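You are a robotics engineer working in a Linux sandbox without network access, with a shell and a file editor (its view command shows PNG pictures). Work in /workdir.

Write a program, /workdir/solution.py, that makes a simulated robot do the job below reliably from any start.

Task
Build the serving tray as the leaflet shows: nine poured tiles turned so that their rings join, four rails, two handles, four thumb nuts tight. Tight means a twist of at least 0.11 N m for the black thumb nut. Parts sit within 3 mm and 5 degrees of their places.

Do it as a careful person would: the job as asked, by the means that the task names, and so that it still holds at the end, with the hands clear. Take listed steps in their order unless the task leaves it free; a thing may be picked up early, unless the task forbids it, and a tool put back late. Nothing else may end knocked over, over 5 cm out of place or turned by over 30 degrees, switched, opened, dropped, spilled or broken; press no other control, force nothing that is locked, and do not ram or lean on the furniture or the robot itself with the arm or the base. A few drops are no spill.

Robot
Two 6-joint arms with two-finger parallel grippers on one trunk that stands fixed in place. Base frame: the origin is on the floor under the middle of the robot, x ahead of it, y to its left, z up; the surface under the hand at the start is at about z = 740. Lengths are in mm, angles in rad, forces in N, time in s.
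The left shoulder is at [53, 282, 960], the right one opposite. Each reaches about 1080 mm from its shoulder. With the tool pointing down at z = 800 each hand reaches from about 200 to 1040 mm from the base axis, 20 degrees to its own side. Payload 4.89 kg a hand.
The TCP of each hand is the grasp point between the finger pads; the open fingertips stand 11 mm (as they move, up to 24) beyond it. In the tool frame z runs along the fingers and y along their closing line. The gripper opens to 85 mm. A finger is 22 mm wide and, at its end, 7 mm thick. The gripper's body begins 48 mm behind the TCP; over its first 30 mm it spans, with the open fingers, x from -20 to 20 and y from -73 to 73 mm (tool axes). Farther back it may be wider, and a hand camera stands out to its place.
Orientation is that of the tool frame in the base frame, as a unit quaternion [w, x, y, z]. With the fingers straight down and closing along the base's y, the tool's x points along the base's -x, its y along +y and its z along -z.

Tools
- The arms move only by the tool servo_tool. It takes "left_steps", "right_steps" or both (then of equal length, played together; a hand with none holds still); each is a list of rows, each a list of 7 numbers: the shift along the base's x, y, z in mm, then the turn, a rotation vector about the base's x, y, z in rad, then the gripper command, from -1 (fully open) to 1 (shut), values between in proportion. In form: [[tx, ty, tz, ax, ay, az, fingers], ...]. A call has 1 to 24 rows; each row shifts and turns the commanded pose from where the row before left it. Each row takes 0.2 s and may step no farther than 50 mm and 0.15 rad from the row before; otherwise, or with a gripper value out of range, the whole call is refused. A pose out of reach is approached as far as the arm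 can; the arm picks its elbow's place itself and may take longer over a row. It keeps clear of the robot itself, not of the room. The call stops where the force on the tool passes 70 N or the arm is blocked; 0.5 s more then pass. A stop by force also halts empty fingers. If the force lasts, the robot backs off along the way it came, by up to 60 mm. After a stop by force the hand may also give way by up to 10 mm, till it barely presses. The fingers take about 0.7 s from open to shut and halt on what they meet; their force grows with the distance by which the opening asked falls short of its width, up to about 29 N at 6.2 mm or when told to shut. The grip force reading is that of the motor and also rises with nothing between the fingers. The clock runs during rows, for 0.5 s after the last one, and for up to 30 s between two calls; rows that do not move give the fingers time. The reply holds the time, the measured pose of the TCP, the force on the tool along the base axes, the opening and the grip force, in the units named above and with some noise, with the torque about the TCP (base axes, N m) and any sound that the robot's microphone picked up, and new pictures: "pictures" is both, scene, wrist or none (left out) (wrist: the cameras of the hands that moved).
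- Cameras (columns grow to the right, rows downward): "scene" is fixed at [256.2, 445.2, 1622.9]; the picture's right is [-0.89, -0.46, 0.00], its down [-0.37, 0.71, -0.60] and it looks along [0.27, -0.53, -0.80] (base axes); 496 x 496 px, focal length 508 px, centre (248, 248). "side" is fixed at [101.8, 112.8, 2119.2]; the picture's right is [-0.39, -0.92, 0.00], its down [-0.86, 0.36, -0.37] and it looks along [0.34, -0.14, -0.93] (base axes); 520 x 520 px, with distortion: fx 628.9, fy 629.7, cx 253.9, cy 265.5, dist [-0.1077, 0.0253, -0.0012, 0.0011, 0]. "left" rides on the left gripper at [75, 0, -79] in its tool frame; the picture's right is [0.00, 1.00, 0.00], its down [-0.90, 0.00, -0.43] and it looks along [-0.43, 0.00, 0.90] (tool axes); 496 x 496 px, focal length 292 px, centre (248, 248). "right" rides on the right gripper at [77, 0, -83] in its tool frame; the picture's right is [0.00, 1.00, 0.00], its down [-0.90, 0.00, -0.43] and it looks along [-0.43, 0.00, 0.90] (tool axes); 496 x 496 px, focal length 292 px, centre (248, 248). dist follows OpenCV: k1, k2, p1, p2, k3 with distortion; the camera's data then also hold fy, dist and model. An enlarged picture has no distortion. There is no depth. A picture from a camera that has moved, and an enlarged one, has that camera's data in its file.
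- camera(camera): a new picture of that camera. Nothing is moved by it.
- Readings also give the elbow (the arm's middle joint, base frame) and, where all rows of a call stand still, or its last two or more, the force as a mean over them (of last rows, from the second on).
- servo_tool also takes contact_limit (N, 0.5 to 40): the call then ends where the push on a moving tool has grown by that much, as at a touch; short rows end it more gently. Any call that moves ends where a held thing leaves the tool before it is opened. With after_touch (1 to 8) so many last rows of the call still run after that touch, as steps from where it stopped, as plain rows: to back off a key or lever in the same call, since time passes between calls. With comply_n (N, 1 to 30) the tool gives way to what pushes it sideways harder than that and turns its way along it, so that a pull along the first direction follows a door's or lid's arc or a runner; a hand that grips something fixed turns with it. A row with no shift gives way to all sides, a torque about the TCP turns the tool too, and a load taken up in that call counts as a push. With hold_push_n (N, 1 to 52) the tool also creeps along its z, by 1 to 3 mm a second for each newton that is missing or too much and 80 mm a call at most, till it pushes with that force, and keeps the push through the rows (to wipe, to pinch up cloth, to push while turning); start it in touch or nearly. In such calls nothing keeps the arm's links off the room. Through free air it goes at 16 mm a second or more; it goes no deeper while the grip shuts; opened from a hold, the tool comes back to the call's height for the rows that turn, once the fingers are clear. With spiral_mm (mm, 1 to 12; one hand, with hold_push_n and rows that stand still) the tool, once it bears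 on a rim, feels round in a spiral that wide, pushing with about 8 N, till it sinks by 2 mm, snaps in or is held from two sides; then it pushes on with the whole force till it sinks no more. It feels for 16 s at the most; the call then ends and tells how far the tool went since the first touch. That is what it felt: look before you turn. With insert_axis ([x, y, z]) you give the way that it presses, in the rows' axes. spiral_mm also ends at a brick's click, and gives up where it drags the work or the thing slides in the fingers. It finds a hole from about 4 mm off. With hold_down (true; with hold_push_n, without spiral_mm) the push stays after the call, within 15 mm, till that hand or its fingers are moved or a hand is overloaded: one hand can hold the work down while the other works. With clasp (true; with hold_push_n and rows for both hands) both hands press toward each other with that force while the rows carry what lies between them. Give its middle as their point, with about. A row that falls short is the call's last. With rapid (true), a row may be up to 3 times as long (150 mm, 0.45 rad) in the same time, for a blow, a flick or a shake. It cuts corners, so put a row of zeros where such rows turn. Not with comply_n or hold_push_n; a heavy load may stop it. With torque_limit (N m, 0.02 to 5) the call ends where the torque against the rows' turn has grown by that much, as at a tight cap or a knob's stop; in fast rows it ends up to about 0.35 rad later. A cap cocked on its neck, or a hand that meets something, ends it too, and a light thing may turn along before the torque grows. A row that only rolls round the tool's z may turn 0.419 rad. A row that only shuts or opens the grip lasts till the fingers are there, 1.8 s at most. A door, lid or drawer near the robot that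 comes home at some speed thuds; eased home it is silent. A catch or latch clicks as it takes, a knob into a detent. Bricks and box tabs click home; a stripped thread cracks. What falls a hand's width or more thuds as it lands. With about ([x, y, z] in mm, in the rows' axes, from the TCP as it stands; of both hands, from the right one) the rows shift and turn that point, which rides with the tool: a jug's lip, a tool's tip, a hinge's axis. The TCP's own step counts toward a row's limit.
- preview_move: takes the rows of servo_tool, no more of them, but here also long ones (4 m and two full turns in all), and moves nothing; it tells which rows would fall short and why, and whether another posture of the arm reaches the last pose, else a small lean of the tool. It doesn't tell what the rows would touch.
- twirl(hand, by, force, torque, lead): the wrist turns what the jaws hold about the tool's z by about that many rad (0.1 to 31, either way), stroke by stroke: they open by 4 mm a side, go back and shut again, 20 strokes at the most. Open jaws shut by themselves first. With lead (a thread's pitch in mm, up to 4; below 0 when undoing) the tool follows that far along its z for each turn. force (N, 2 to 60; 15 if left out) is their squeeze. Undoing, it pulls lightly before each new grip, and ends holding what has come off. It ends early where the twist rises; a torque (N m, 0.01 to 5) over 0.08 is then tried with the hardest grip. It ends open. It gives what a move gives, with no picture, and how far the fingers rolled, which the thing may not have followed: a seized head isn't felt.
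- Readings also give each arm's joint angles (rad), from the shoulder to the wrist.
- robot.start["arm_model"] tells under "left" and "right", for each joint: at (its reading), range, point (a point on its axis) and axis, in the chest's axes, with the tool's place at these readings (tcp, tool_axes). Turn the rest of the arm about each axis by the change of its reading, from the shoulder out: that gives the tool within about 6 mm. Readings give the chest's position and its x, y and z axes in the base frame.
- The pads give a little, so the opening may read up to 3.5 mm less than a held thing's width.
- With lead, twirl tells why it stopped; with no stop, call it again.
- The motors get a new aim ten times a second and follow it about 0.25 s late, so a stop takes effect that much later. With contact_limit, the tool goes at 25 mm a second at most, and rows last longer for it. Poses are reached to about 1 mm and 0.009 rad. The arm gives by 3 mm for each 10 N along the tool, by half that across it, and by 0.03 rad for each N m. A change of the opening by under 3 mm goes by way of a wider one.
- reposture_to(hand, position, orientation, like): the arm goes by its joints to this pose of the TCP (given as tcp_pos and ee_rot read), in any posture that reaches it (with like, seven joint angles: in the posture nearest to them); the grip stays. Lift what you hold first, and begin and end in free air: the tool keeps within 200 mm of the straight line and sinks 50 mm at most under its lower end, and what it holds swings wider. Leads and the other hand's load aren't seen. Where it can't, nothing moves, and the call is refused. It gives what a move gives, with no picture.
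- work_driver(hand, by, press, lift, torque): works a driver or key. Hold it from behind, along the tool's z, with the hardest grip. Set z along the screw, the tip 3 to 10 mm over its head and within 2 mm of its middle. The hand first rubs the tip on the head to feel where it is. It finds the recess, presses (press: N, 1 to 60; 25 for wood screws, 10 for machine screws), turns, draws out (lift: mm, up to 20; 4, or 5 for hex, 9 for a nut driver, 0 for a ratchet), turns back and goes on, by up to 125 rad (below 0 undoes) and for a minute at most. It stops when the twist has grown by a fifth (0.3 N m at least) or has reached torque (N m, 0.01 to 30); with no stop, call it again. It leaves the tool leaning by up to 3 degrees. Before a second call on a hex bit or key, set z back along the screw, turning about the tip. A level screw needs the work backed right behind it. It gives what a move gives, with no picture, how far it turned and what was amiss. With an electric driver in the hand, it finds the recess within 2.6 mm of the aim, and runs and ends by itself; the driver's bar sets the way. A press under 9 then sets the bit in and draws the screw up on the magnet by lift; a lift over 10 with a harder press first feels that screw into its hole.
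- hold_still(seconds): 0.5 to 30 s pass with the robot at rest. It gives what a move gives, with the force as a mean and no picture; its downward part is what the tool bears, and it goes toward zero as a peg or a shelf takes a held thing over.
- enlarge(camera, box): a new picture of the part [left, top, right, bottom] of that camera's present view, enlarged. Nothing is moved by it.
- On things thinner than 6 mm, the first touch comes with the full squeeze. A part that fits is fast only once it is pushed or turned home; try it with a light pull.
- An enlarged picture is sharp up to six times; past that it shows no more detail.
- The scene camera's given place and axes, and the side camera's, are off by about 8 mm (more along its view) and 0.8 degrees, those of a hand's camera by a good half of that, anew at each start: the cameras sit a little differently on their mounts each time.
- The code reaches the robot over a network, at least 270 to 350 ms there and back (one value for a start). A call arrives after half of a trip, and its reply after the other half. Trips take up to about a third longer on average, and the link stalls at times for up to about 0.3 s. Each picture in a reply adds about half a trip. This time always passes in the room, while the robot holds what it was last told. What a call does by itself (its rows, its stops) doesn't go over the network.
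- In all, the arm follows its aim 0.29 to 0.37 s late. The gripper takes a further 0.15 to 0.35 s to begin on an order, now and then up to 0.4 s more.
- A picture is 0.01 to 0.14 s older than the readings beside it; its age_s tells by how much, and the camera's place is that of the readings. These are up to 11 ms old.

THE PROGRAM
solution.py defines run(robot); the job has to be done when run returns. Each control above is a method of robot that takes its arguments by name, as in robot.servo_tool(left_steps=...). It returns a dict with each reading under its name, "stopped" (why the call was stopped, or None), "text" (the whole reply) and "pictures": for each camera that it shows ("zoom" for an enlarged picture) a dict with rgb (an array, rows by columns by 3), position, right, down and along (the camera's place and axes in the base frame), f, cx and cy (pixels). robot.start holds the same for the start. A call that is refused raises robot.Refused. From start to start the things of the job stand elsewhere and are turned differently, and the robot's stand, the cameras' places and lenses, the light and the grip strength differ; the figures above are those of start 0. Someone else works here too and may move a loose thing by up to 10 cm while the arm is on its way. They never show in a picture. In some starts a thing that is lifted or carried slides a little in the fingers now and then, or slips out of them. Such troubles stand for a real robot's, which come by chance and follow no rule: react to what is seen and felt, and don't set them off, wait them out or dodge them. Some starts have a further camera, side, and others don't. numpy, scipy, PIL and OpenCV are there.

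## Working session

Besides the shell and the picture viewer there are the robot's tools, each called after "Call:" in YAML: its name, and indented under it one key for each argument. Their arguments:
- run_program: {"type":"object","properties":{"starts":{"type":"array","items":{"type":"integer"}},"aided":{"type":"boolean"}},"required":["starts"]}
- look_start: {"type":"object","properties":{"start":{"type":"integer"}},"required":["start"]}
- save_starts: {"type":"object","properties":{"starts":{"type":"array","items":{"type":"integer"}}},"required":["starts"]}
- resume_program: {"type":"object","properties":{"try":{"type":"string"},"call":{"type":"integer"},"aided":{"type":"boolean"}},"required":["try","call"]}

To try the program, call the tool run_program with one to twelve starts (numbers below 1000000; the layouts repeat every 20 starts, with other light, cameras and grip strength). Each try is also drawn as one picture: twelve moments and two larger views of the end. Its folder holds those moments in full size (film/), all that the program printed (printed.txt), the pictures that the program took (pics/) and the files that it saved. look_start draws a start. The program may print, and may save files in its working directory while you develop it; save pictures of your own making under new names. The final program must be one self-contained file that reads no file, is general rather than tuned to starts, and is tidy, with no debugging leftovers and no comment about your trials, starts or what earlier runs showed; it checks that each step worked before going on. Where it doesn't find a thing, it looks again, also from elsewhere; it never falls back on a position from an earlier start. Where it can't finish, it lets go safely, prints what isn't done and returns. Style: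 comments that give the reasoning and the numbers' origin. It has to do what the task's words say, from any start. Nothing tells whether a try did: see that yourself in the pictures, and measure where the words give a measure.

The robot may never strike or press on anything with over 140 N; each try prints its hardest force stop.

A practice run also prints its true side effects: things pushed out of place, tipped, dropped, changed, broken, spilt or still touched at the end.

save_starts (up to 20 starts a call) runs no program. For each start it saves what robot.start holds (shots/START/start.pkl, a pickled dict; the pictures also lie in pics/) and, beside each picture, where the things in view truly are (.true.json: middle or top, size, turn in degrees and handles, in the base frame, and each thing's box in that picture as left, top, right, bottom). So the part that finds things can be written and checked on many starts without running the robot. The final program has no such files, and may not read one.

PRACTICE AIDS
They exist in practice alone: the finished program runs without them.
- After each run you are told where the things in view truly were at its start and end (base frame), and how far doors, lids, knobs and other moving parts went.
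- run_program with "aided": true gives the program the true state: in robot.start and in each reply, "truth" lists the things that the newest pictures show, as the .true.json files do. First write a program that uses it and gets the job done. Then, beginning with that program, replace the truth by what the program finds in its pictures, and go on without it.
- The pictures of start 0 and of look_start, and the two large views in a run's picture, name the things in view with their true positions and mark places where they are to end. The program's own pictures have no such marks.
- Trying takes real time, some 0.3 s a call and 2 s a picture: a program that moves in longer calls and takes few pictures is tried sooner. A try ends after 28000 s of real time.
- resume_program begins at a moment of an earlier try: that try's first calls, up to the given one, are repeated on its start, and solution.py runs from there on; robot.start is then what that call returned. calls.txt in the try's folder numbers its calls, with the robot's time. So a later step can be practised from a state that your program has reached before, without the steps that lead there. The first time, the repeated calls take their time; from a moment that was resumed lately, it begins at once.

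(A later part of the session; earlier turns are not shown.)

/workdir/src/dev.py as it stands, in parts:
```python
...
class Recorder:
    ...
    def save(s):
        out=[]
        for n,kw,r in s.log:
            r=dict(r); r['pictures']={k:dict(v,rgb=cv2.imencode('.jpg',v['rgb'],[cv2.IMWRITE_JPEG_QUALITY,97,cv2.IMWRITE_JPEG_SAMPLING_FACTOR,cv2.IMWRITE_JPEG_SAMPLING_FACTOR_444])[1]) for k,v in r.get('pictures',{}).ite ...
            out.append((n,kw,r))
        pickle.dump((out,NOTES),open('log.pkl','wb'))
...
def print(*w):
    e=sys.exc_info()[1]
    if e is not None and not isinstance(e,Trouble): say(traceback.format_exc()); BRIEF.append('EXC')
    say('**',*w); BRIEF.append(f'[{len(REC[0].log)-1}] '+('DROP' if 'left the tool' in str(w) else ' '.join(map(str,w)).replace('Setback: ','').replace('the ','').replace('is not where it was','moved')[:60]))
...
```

View /workdir/my/end_041.png

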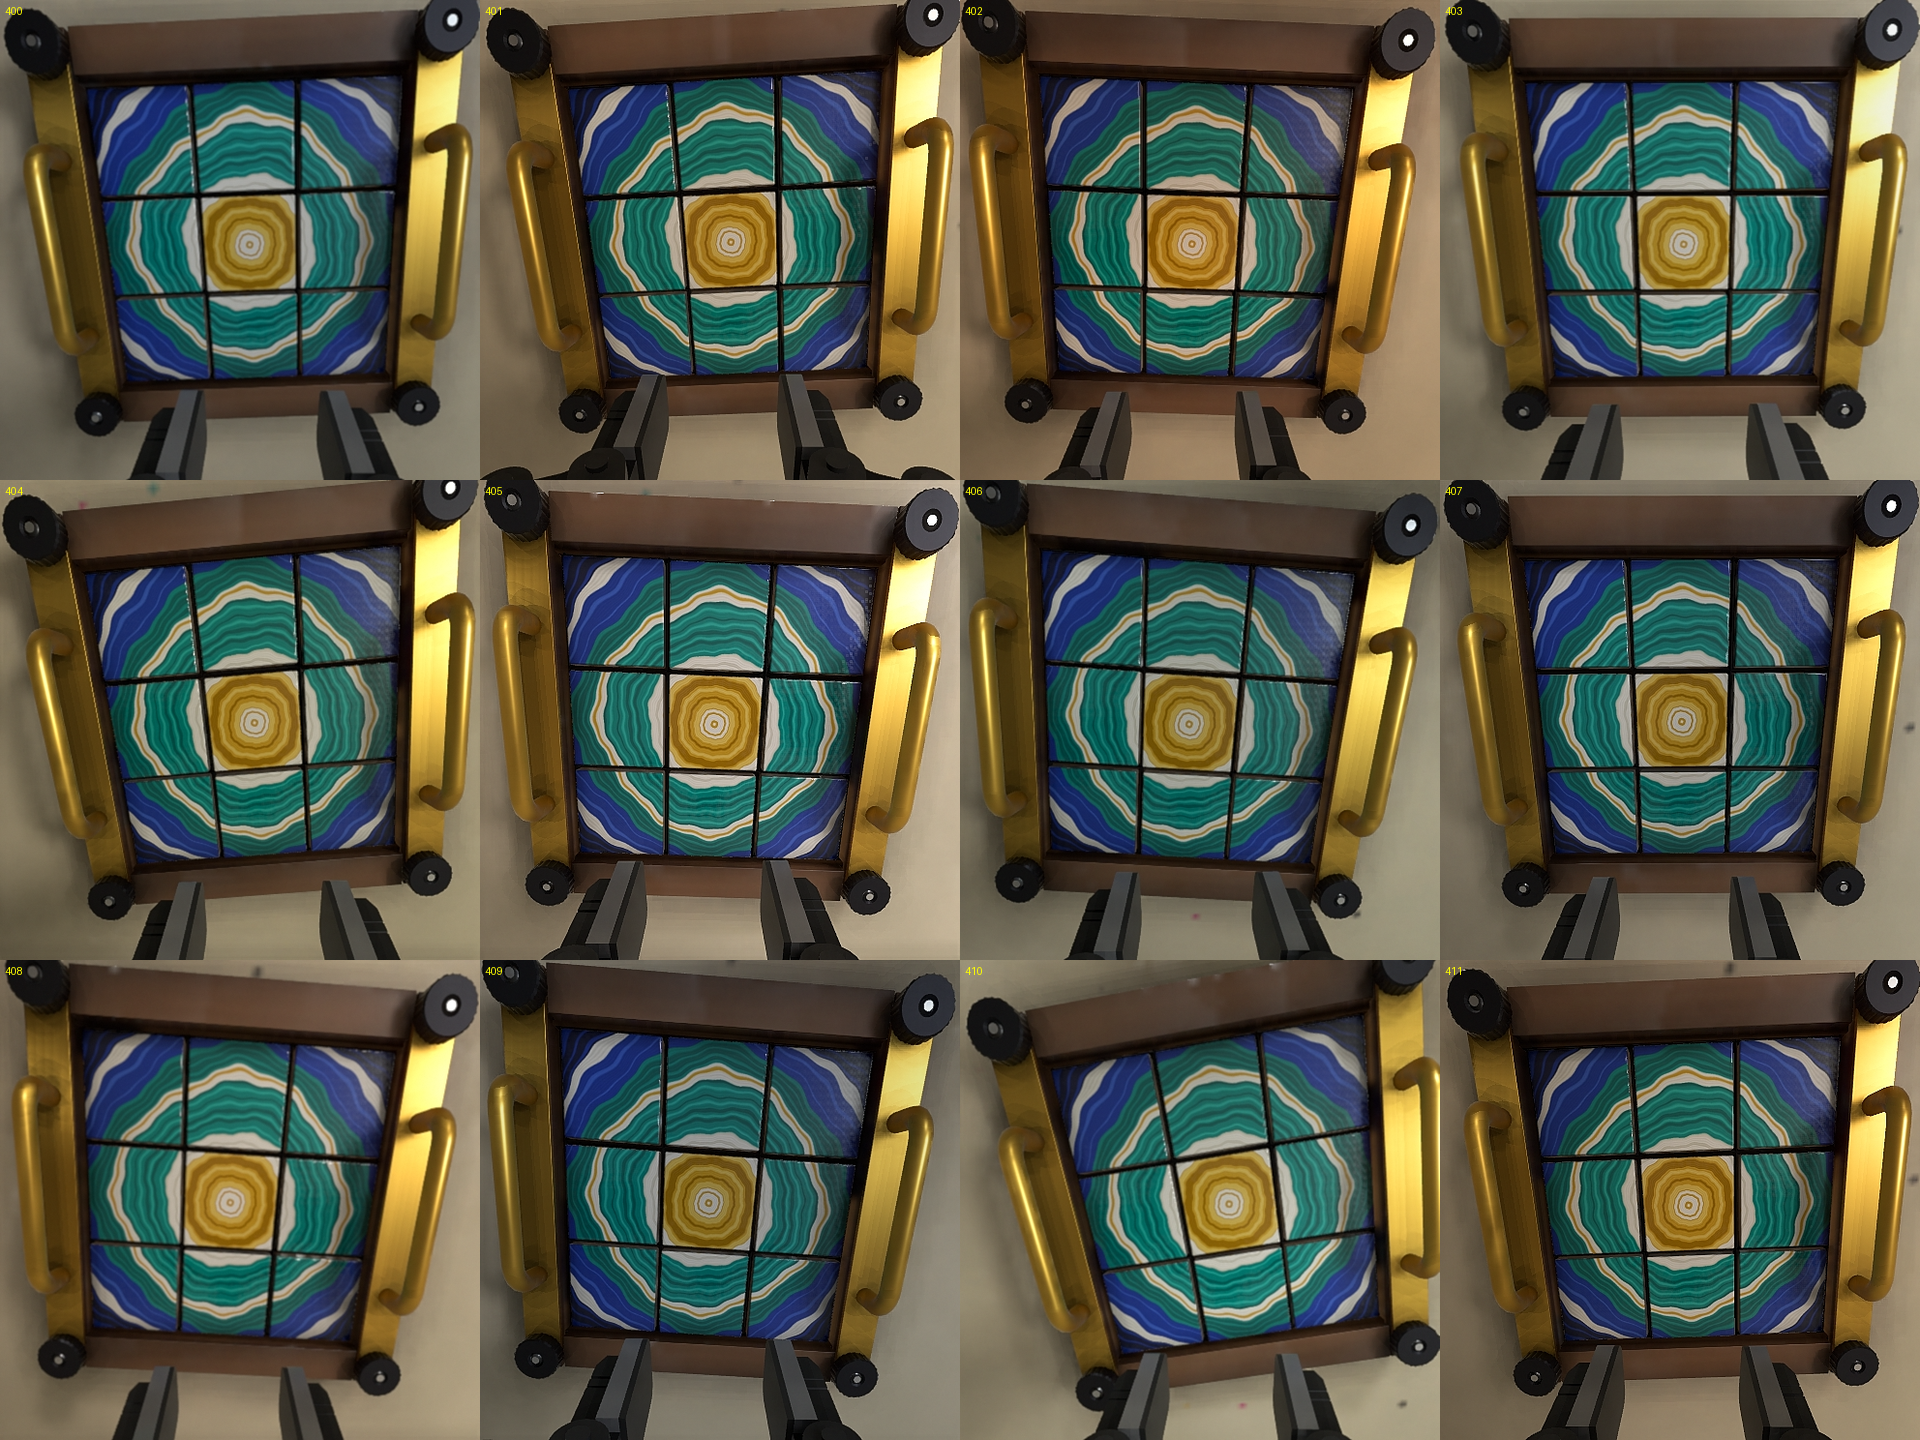

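Call:
run_program:
  starts: [412,413,414,415,416,417,418,419]
  aided: false

```text
start 412: the program ran to its end; ended at 1826 s after 544 calls; force stops 0; side effects: none; picture: runs/042_start412/film.png
truly, at the start (base frame, mm): 
truly, at the end (base frame, mm): studded base middle [632.0, 92.0, 762.0], turned -93.0 degrees; gold tile middle [632.0, 92.0, 757.0], turned -3.0 degrees; teal tile middle [630.0, 39.0, 757.0], turned 177.0 degrees; teal tile middle [684.0, 89.0, 757.0], turned -93.0 degrees; teal tile middle [635.0, 145.0, 757.0], turned -3.0 degrees; teal tile middle [579.0, 94.0, 757.0], turned 87.0 degrees; blue tile middle [687.0, 142.0, 757.0], turned -3.0 degrees; blue tile middle [577.0, 42.0, 757.0], turned 177.0 degrees; blue tile middle [683.0, 36.0, 757.0], turned -93.0 degrees; blue tile middle [582.0, 147.0, 757.0], turned 87.0 degrees; walnut rail middle [723.0, 88.0, 761.0], turned -93.0 degrees; walnut rail middle [541.0, 97.0, 761.0], turned -93.0 degrees; walnut rail middle [637.0, 183.0, 761.0], turned 177.0 degrees; walnut rail middle [628.0, 0.0, 761.0], turned 177.0 degrees; gold handle middle [636.0, 182.0, 788.0], turned -3.0 degrees; gold handle middle [628.0, 1.0, 788.0], turned -3.0 degrees
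Setback: the handle is not where it was.
Setback: the handle has been laid down anew.
Setback: the handle has been laid down anew.
The tray is built: every part was seen in its place, and all four thumb nuts are tight.

start 413: the program ran to its end; ended at 1878 s after 599 calls; force stops 0; side effects: none; picture: runs/042_start413/film.png
truly, at the start (base frame, mm): 
truly, at the end (base frame, mm): studded base middle [604.0, 32.0, 762.0], turned -92.0 degrees; gold tile middle [604.0, 32.0, 757.0], turned 89.0 degrees; teal tile middle [602.0, -21.0, 757.0], turned 178.0 degrees; teal tile middle [550.0, 33.0, 757.0], turned 88.0 degrees; teal tile middle [605.0, 85.0, 757.0], turned -2.0 degrees; teal tile middle [657.0, 31.0, 757.0], turned -92.0 degrees; blue tile middle [658.0, 84.0, 757.0], turned -2.0 degrees; blue tile middle [549.0, -20.0, 757.0], turned 178.0 degrees; blue tile middle [655.0, -23.0, 757.0], turned -92.0 degrees; blue tile middle [552.0, 86.0, 757.0], turned 88.0 degrees; walnut rail middle [695.0, 30.0, 761.0], turned 88.0 degrees; walnut rail middle [512.0, 34.0, 761.0], turned -92.0 degrees; walnut rail middle [601.0, -59.0, 761.0], turned 178.0 degrees; walnut rail middle [605.0, 124.0, 761.0], turned 178.0 degrees; gold handle middle [606.0, 124.0, 788.0], turned -1.0 degrees; gold handle middle [602.0, -58.0, 788.0], turned -2.0 degrees
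Setback: the right arm was stopped (stopped in row 14 (right hand): the held thing left the tool; the commanded pose is now the measured one).
Setback: the left arm was stopped (stopped in row 6 (left hand): the held thing left the tool; the commanded pose is now the measured one).
Setback: the left arm was stopped (stopped in row 7 (left hand): the held thing left the tool; the commanded pose is now the measured one).
Setback: on a close look the lower rail is the other sort.
Setback: the lower rail does not sit in its place.
The tray is built: every part was seen in its place, and all four thumb nuts are tight.

start 414: the program ran to its end; ended at 1733 s after 499 calls; force stops 0; side effects: none; picture: runs/042_start414/film.png
truly, at the start (base frame, mm): 
truly, at the end (base frame, mm): studded base middle [673.0, -10.0, 762.0], turned -92.0 degrees; gold tile middle [673.0, -10.0, 757.0], turned -1.0 degrees; teal tile middle [672.0, -64.0, 757.0], turned 178.0 degrees; teal tile middle [674.0, 43.0, 757.0], turned -1.0 degrees; teal tile middle [620.0, -9.0, 757.0], turned 88.0 degrees; teal tile middle [726.0, -12.0, 757.0], turned -92.0 degrees; blue tile middle [728.0, 41.0, 757.0], turned -1.0 degrees; blue tile middle [621.0, 44.0, 757.0], turned 88.0 degrees; blue tile middle [618.0, -62.0, 757.0], turned 179.0 degrees; blue tile middle [724.0, -65.0, 757.0], turned -92.0 degrees; walnut rail middle [764.0, -13.0, 761.0], turned -92.0 degrees; walnut rail middle [582.0, -8.0, 761.0], turned -92.0 degrees; walnut rail middle [670.0, -102.0, 761.0], turned 178.0 degrees; walnut rail middle [675.0, 81.0, 761.0], turned 179.0 degrees; gold handle middle [676.0, 80.0, 788.0], turned -2.0 degrees; gold handle middle [671.0, -101.0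, 788.0], turned -2.0 degrees
Setback: the edge tile had to be dragged clear.
The tray is built: every part was seen in its place, and all four thumb nuts are tight.

start 415: the program ran to its end; ended at 1666 s after 475 calls; force stops 0; side effects: none; picture: runs/042_start415/film.png
truly, at the start (base frame, mm): 
truly, at the end (base frame, mm): studded base middle [720.0, 90.0, 762.0], turned -96.0 degrees; gold tile middle [720.0, 90.0, 757.0], turned -96.0 degrees; teal tile middle [715.0, 37.0, 757.0], turned 174.0 degrees; teal tile middle [725.0, 143.0, 757.0], turned -6.0 degrees; teal tile middle [773.0, 85.0, 757.0], turned -96.0 degrees; teal tile middle [667.0, 95.0, 757.0], turned 84.0 degrees; blue tile middle [768.0, 32.0, 757.0], turned -96.0 degrees; blue tile middle [778.0, 137.0, 757.0], turned -6.0 degrees; blue tile middle [662.0, 42.0, 757.0], turned 174.0 degrees; blue tile middle [672.0, 148.0, 757.0], turned 84.0 degrees; walnut rail middle [629.0, 99.0, 761.0], turned -96.0 degrees; walnut rail middle [811.0, 81.0, 761.0], turned 84.0 degrees; walnut rail middle [729.0, 181.0, 761.0], turned 174.0 degrees; walnut rail middle [711.0, -1.0, 761.0], turned 175.0 degrees; gold handle middle [729.0, 181.0, 788.0], turned -6.0 degrees; gold handle middle [711.0, -1.0, 788.0], turned 174.0 degrees
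The tray is built: every part was seen in its place, and all four thumb nuts are tight.

start 416: the program ran to its end; ended at 1595 s after 464 calls; force stops 0; side effects: none; picture: runs/042_start416/film.png
truly, at the start (base frame, mm): 
truly, at the end (base frame, mm): studded base middle [552.0, 42.0, 762.0], turned -85.0 degrees; gold tile middle [552.0, 43.0, 757.0], turned 5.0 degrees; teal tile middle [548.0, 95.0, 757.0], turned 5.0 degrees; teal tile middle [605.0, 47.0, 757.0], turned -86.0 degrees; teal tile middle [500.0, 38.0, 757.0], turned 95.0 degrees; teal tile middle [557.0, -10.0, 757.0], turned -176.0 degrees; blue tile middle [601.0, 99.0, 757.0], turned 4.0 degrees; blue tile middle [495.0, 91.0, 757.0], turned 95.0 degrees; blue tile middle [504.0, -15.0, 757.0], turned -176.0 degrees; blue tile middle [610.0, -7.0, 757.0], turned -85.0 degrees; walnut rail middle [461.0, 35.0, 761.0], turned 95.0 degrees; walnut rail middle [643.0, 49.0, 761.0], turned -86.0 degrees; walnut rail middle [545.0, 134.0, 761.0], turned -176.0 degrees; walnut rail middle [560.0, -49.0, 761.0], turned -175.0 degrees; gold handle middle [545.0, 133.0, 788.0], turned 4.0 degrees; gold handle middle [559.0, -48.0, 788.0], turned 5.0 degrees
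The tray is built: every part was seen in its place, and all four thumb nuts are tight.

start 417: the program ran to its end; ended at 1834 s after 559 calls; force stops 0; side effects: none; picture: runs/042_start417/film.png
truly, at the start (base frame, mm): 
truly, at the end (base frame, mm): studded base middle [715.0, 32.0, 762.0], turned -89.0 degrees; gold tile middle [715.0, 32.0, 757.0], turned -89.0 degrees; teal tile middle [716.0, -22.0, 757.0], turned -179.0 degrees; teal tile middle [768.0, 33.0, 757.0], turned -89.0 degrees; teal tile middle [662.0, 30.0, 757.0], turned 91.0 degrees; teal tile middle [714.0, 84.0, 757.0], turned 1.0 degrees; blue tile middle [663.0, -22.0, 757.0], turned -179.0 degrees; blue tile middle [769.0, -20.0, 757.0], turned -89.0 degrees; blue tile middle [661.0, 83.0, 757.0], turned 91.0 degrees; blue tile middle [767.0, 86.0, 757.0], turned 2.0 degrees; walnut rail middle [624.0, 30.0, 761.0], turned 91.0 degrees; walnut rail middle [806.0, 33.0, 761.0], turned 91.0 degrees; walnut rail middle [716.0, -60.0, 761.0], turned -179.0 degrees; walnut rail middle [713.0, 123.0, 761.0], turned -179.0 degrees; gold handle middle [713.0, 123.0, 788.0], turned 1.0 degrees; gold handle middle [717.0, -60.0, 788.0], turned 1.0 degrees
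Setback: the lower rail is not where it was.
Setback: on a close look the upper rail is the other sort.
Setback: on a close look the upper rail is the other sort.
The tray is built: every part was seen in its place, and all four thumb nuts are tight.

start 418: the program ran to its end; ended at 1744 s after 515 calls; force stops 0; side effects: none; picture: runs/042_start418/film.png
truly, at the start (base frame, mm): 
truly, at the end (base frame, mm): studded base middle [617.0, 36.0, 762.0], turned -88.0 degrees; gold tile middle [617.0, 36.0, 757.0], turned -178.0 degrees; teal tile middle [564.0, 34.0, 757.0], turned 92.0 degrees; teal tile middle [670.0, 38.0, 757.0], turned -88.0 degrees; teal tile middle [616.0, 89.0, 757.0], turned 1.0 degrees; teal tile middle [619.0, -17.0, 757.0], turned -178.0 degrees; blue tile middle [672.0, -16.0, 757.0], turned -88.0 degrees; blue tile middle [566.0, -19.0, 757.0], turned -178.0 degrees; blue tile middle [563.0, 87.0, 757.0], turned 92.0 degrees; blue tile middle [668.0, 91.0, 757.0], turned 2.0 degrees; walnut rail middle [526.0, 33.0, 761.0], turned 92.0 degrees; walnut rail middle [708.0, 38.0, 761.0], turned 92.0 degrees; walnut rail middle [614.0, 128.0, 761.0], turned -178.0 degrees; walnut rail middle [620.0, -56.0, 761.0], turned -178.0 degrees; gold handle middle [615.0, 126.0, 788.0], turned -178.0 degrees; gold handle middle [619.0, -54.0, 788.0], turned -178.0 degrees
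Setback: the edge tile is not where it was.
The tray is built: every part was seen in its place, and all four thumb nuts are tight.

start 419: the program ran to its end; ended at 1804 s after 525 calls; force stops 0; side effects: none; picture: runs/042_start419/film.png
truly, at the start (base frame, mm): 
truly, at the end (base frame, mm): studded base middle [644.0, 139.0, 762.0], turned -88.0 degrees; gold tile middle [645.0, 139.0, 757.0], turned 92.0 degrees; teal tile middle [592.0, 137.0, 757.0], turned 92.0 degrees; teal tile middle [643.0, 192.0, 757.0], turned 2.0 degrees; teal tile middle [697.0, 140.0, 757.0], turned -88.0 degrees; teal tile middle [646.0, 86.0, 757.0], turned -178.0 degrees; blue tile middle [699.0, 87.0, 757.0], turned -88.0 degrees; blue tile middle [696.0, 193.0, 757.0], turned 2.0 degrees; blue tile middle [594.0, 84.0, 757.0], turned -178.0 degrees; blue tile middle [590.0, 190.0, 757.0], turned 92.0 degrees; walnut rail middle [736.0, 141.0, 761.0], turned 92.0 degrees; walnut rail middle [553.0, 135.0, 761.0], turned 92.0 degrees; walnut rail middle [642.0, 230.0, 761.0], turned -178.0 degrees; walnut rail middle [648.0, 47.0, 761.0], turned -178.0 degrees; gold handle middle [641.0, 229.0, 788.0], turned -178.0 degrees; gold handle middle [648.0, 47.0, 788.0], turned 2.0 degrees
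Setback: the edge tile is not where it was.
The tray is built: every part was seen in its place, and all four thumb nuts are tight.
```

```bash
cd /workdir && cmp solution.py my/sol.py && cmp solution.py runs/042_start419/solution.py && echo same; python3 - <<'E'
from PIL import Image, ImageDraw
import glob
W=Image.new('RGB',(4*480,2*480))
for i,s in enumerate(range(412,420)):
    f=sorted(glob.glob(f'runs/042_start{s}/pics/*.png'),key=lambda p:int(p.split('/')[-1].split('_')[0]))[-1]
    im=Image.open(f).convert('RGB').resize((480,480),Image.LANCZOS)
    ImageDraw.Draw(im).text((5,5),str(s),fill=(255,255,0))
    W.paste(im,((i%4)*480,(i//4)*480))
W.save('my/end_042.png')
E
for p in "left the tool" "not where it was" "other sort" "met something" "does not sit" "does not get to" "dragged" "laid down anew" "The tray is built" "Not done"; do echo "$p: $(cat runs/04[12]_start*/printed.txt | grep -c "$p") in $(grep -l "$p" runs/04[12]_start*/printed.txt | wc -l) tries"; done; for d in runs/042_start*; do echo $d $(grep -c twirl $d/calls.txt); done; grep -n -B1 "^TWIST" solution.py
```

```text
same
left the tool: 19 in 8 tries
not where it was: 8 in 8 tries
other sort: 10 in 6 tries
met something: 1 in 1 tries
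does not sit: 1 in 1 tries
does not get to: 1 in 1 tries
dragged: 3 in 3 tries
laid down anew: 5 in 4 tries
The tray is built: 20 in 20 tries
Not done: 0 in 0 tries
runs/042_start412 16
runs/042_start413 16
runs/042_start414 16
runs/042_start415 15
runs/042_start416 16
runs/042_start417 16
runs/042_start418 15
runs/042_start419 16
364-# N m. The task asks for 0.11. The wrist's reading scatters by 0.02 and peaks 0.04 above the twist that stays.
365:TWIST = 0.18
```

View /workdir/my/end_042.png

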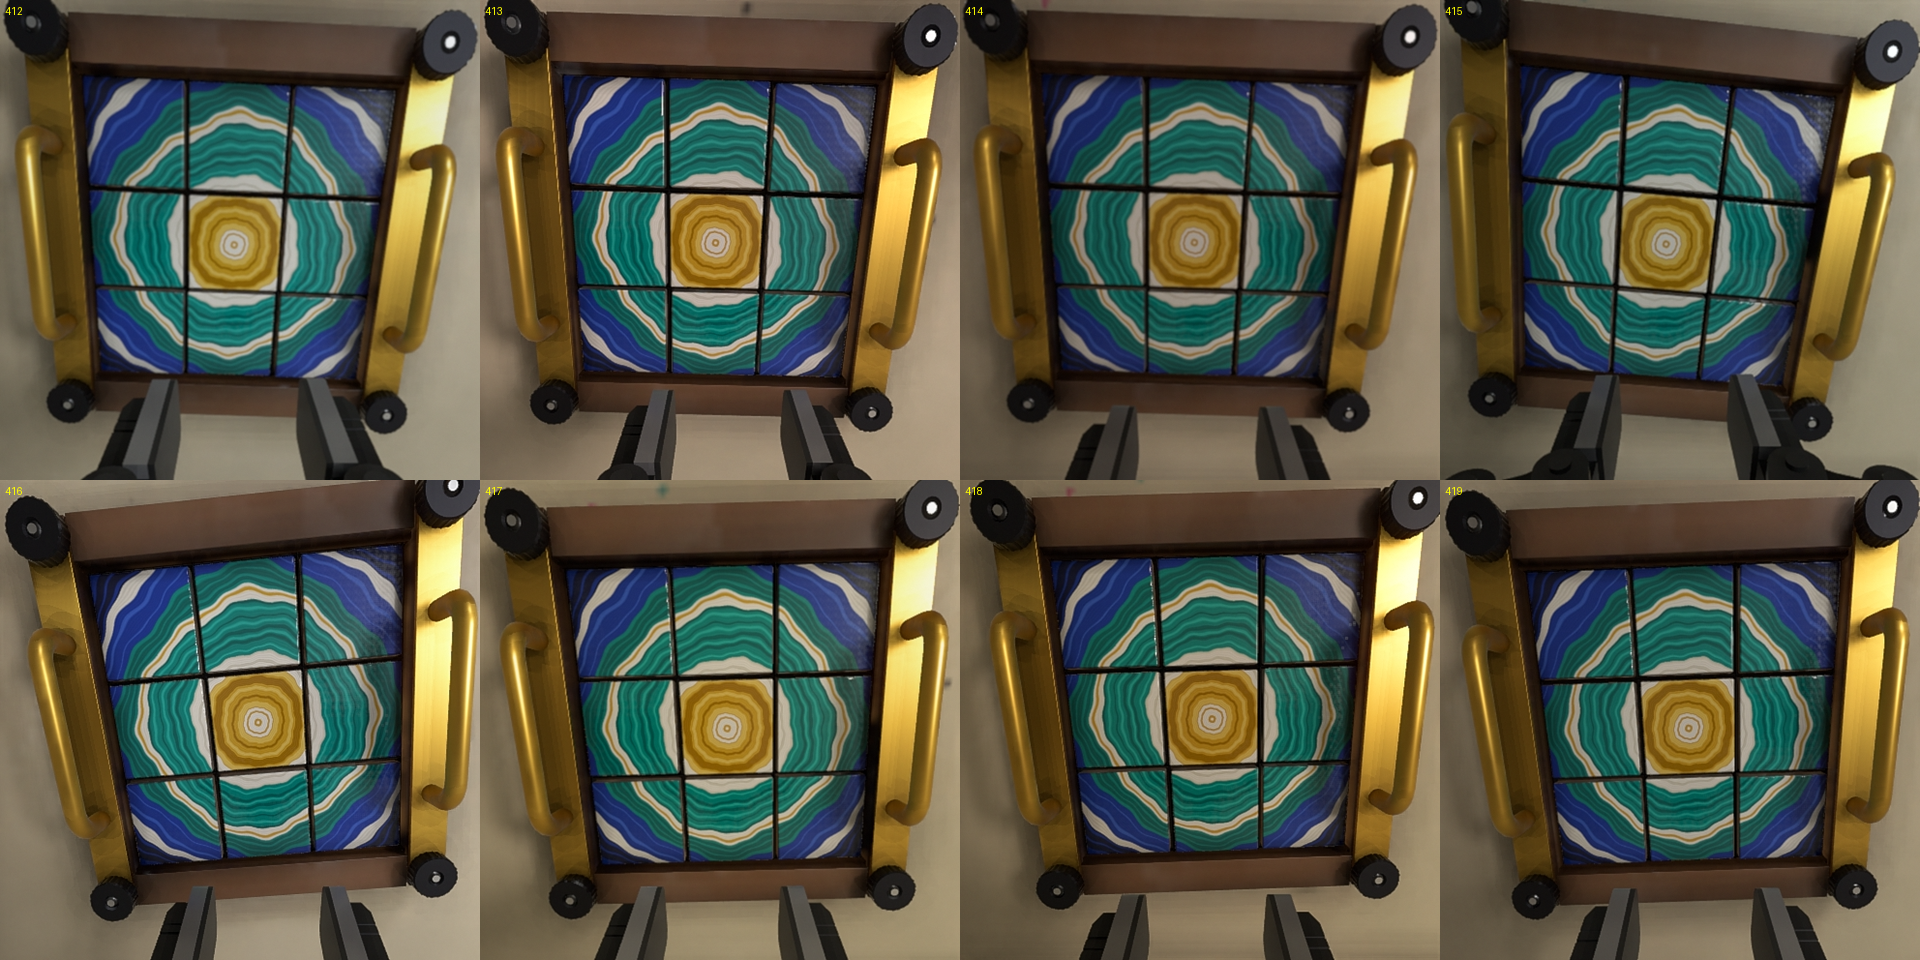

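```bash
cd /workdir && python3 - <<'E'
for s in (414,415,418):
    L=[l.split() for l in open(f'runs/042_start{s}/calls.txt') if l[0].isdigit()]
    print(s,[(int(b[0]),round(float(b[1])-float(a[1]))) for a,b in zip(L,L[1:]) if b[3]=='twirl'])
E
sed -n '/^class Arm/,/^class /p' solution.py | sed -n 1,110p; ls src
```

```text
414 [(403, 43), (405, 51), (407, 52), (409, 14), (431, 45), (433, 52), (435, 52), (437, 15), (459, 43), (461, 52), (463, 52), (465, 13), (485, 44), (487, 53), (489, 53), (491, 14)]
415 [(383, 44), (385, 52), (387, 52), (389, 13), (409, 44), (411, 51), (413, 51), (415, 22), (437, 44), (439, 53), (441, 53), (443, 24), (463, 44), (465, 52), (467, 62)]
418 [(415, 43), (417, 52), (419, 52), (421, 14), (442, 43), (444, 52), (446, 52), (448, 24), (471, 43), (473, 52), (475, 52), (477, 13), (503, 44), (505, 53), (507, 61)]
class Arm:
    """One arm. `T` is the tool's measured pose and `aim` the pose that it is taken to be commanded to.

    `load` is the part in its fingers, and `held` that part's pose in the tool's axes.
    """

    def __init__(self, robot, name):
        self.robot, self.name = robot, name
        self.side = 1 if name == "left" else -1
        self.mount, self.table_tone, self.fingers = np.zeros(6), 0.0, -1.0
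        self.load = self.held = None
        self.read(robot.start)
        self.aim = self.T
        self.whole = robot.start["pictures"][name]
        self.stated_camera = inverse(self.T) @ View(self.whole).stated
        self.root = np.add(robot.start["chest position"], robot.start["arm_model"][name]["point"][0])

    def read(self, reply):
        w, x, y, z = reply[self.name + "_ee_rot"]
        self.T = pose(reply[self.name + "_tcp_pos"], axes=Rotation.from_quat([x, y, z, w]).as_matrix())
        self.width = reply[self.name + "_grip_width"]
        self.force = np.array(reply.get(self.name + "_mean force", reply[self.name + "_wrist_force"]))
        self.moment = np.array(reply[self.name + "_moment"])
        self.stopped = reply["stopped"]
        return reply

    @property
    def camera(self):
        """The hand camera's pose in the tool's axes."""
        return nudged(self.stated_camera, self.mount)

    def points(self):
        """Points on the hand and on its load, in the tool's axes."""
        points = [hand_points(round(max(self.width, 42.5 * (1 - self.fingers))))]
        for z in (0, self.load.kind.tall) if self.load else ():
            points.append(plane_points(self.held @ pose(z * UP), *self.load.kind.half, 5).reshape(-1, 3))
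        return np.concatenate(points)

    def reaches(self, T):
        """Whether the pose is within the arm's reach, and within the wrist's travel with some to spare."""
        # From arm_model: the wrist lies 242 mm behind the TCP, 134 mm beside the arm's plane and 100 mm
        # beyond the end of the forearm; upper arm and forearm stretch to 817 mm; the last joint turns 3.05 rad.
        wrist = apply(T, [0, 0, -242]) - self.root
        distance = max(np.hypot(*wrist[:2]), 135.0)
        straight = np.arctan2(wrist[1], wrist[0]) + self.side * np.arcsin(134 / distance)
        pitch = np.arctan2(T[:2, 2] @ [np.cos(straight), np.sin(straight)], -T[2, 2])
        out, up = np.sqrt(distance ** 2 - 134 ** 2) - 100 * np.cos(pitch), wrist[2] - 100 * np.sin(pitch)
        yaw = yaw_of(T)
        # By preview_move: the folded arm meets itself at 153 mm, the hand meets its own shoulder with the wrist
        # 225 mm from it and the other shoulder at 290 mm, and the trunk with the TCP at x = 225 or the wrist at 140.
        ends = apply(T, [[0, 0, 0], [0, 0, -242]])[:, :2]
        clear = (distance > 240 and (ends[:, 0] > [230, 150]).all()
                 and np.linalg.norm(ends - self.root[:2] * [1, -1], axis=1).min() > 300)
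        # The forearm's end, some 60 mm in radius, has to stay off the table when the tool leans.
        # The other hand waits 470 mm to its own side, and both are 146 mm wide.
        return (165 < np.hypot(out, up) < 800 and clear and self.root[2] + up > T[2, 3] + 70
                and abs(yaw - straight) < 2.85 and abs(yaw) < 2.95 and self.side * T[1, 3] > -260)

    def rows(self, start, goal, step):
        """Rows for a straight move, of that many mm and a little under 0.15 rad at most."""
        angle = 20 * np.linalg.norm(rotvec(between(start, goal, 0.05)[:3, :3] @ start[:3, :3].T))
        n = int(max(np.linalg.norm((goal - start)[:3, 3]) / step, angle / 0.14)) + 1
        path = [between(start, goal, i / n) for i in range(n + 1)]
        return [[*(b - a)[:3, 3], *rotvec(b[:3, :3] @ a[:3, :3].T), self.fingers] for a, b in zip(path, path[1:])]

    def move(self, *goals, step=40.0, rest=3, **options):
        """Goes through the poses and comes to rest. Returns False if something stopped it."""
        rows = []
        for start, goal in zip((self.aim,) + goals, goals):
            rows += self.rows(start, goal, step)
        rows += [[0.0] * 6 + [self.fingers]] * rest
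        for part in np.array_split(rows, (len(rows) + 23) // 24):
            self.read(self.robot.servo_tool(**{self.name + "_steps": part.tolist()}, **options))
            if self.stopped:
                break
        self.aim = goals[-1] if goals else self.aim
        off = inverse(self.aim) @ self.T
        if self.stopped or "hold_push_n" in options or np.linalg.norm(off[:3, 3]) > 3.5:
            self.aim = self.T
        elif goals and np.linalg.norm(self.force) < 2:
            # The tool scatters by about 0.5 mm round its aim, so one reading corrects the aim only in part.
            self.aim = nudged(self.aim, 0.4 * np.r_[off[:3, 3], rotvec(off[:3, :3])])
        return not self.stopped

    def go(self, *goals, within=3.5, **options):
        """A move through free air, which has to arrive within that many mm."""
        for path in (goals, goals[-1:]):
            if not self.move(*path, **options):
                raise Trouble(f"the {self.name} arm was stopped ({self.stopped})")
            if np.linalg.norm((self.T - goals[-1])[:3, 3]) < within:
                return
        raise Trouble(f"the {self.name} arm does not get to {goals[-1][:3, 3].round()}")

    def set_opening(self, opening):
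        self.fingers = float(1 - 2 * opening / 85)

    def grip(self, opening):
        self.set_opening(opening)
        self.move(rest=4)

    def is_empty(self):
        """Whether fingers that were told to shut have nothing between them; the thinnest hold is 9 mm."""
        return self.width < 5

    def settle(self, goal, points, tolerance, tries=8):
        """Brings the points (in the tool's axes) to where the goal puts them. Returns how far off they stay."""
        for i in range(tries + 1):
            error = apply(self.T, points) - apply(goal, points)
            off = max(np.hypot(error[:, 0], error[:, 1]).max(), np.abs(error[:, 2]).max() / 2)
            if off < tolerance or i == tries:
a_core.py
b_parts.py
c_table.py
d_job.py
dev.py
e_job.py
x1.py
x10.py
x11.py
x12.py
x13.py
x14.py
x15.py
x2.py
x3.py
x4.py
x5.py
x6.py
x7.py
x8.py
x9.py
```

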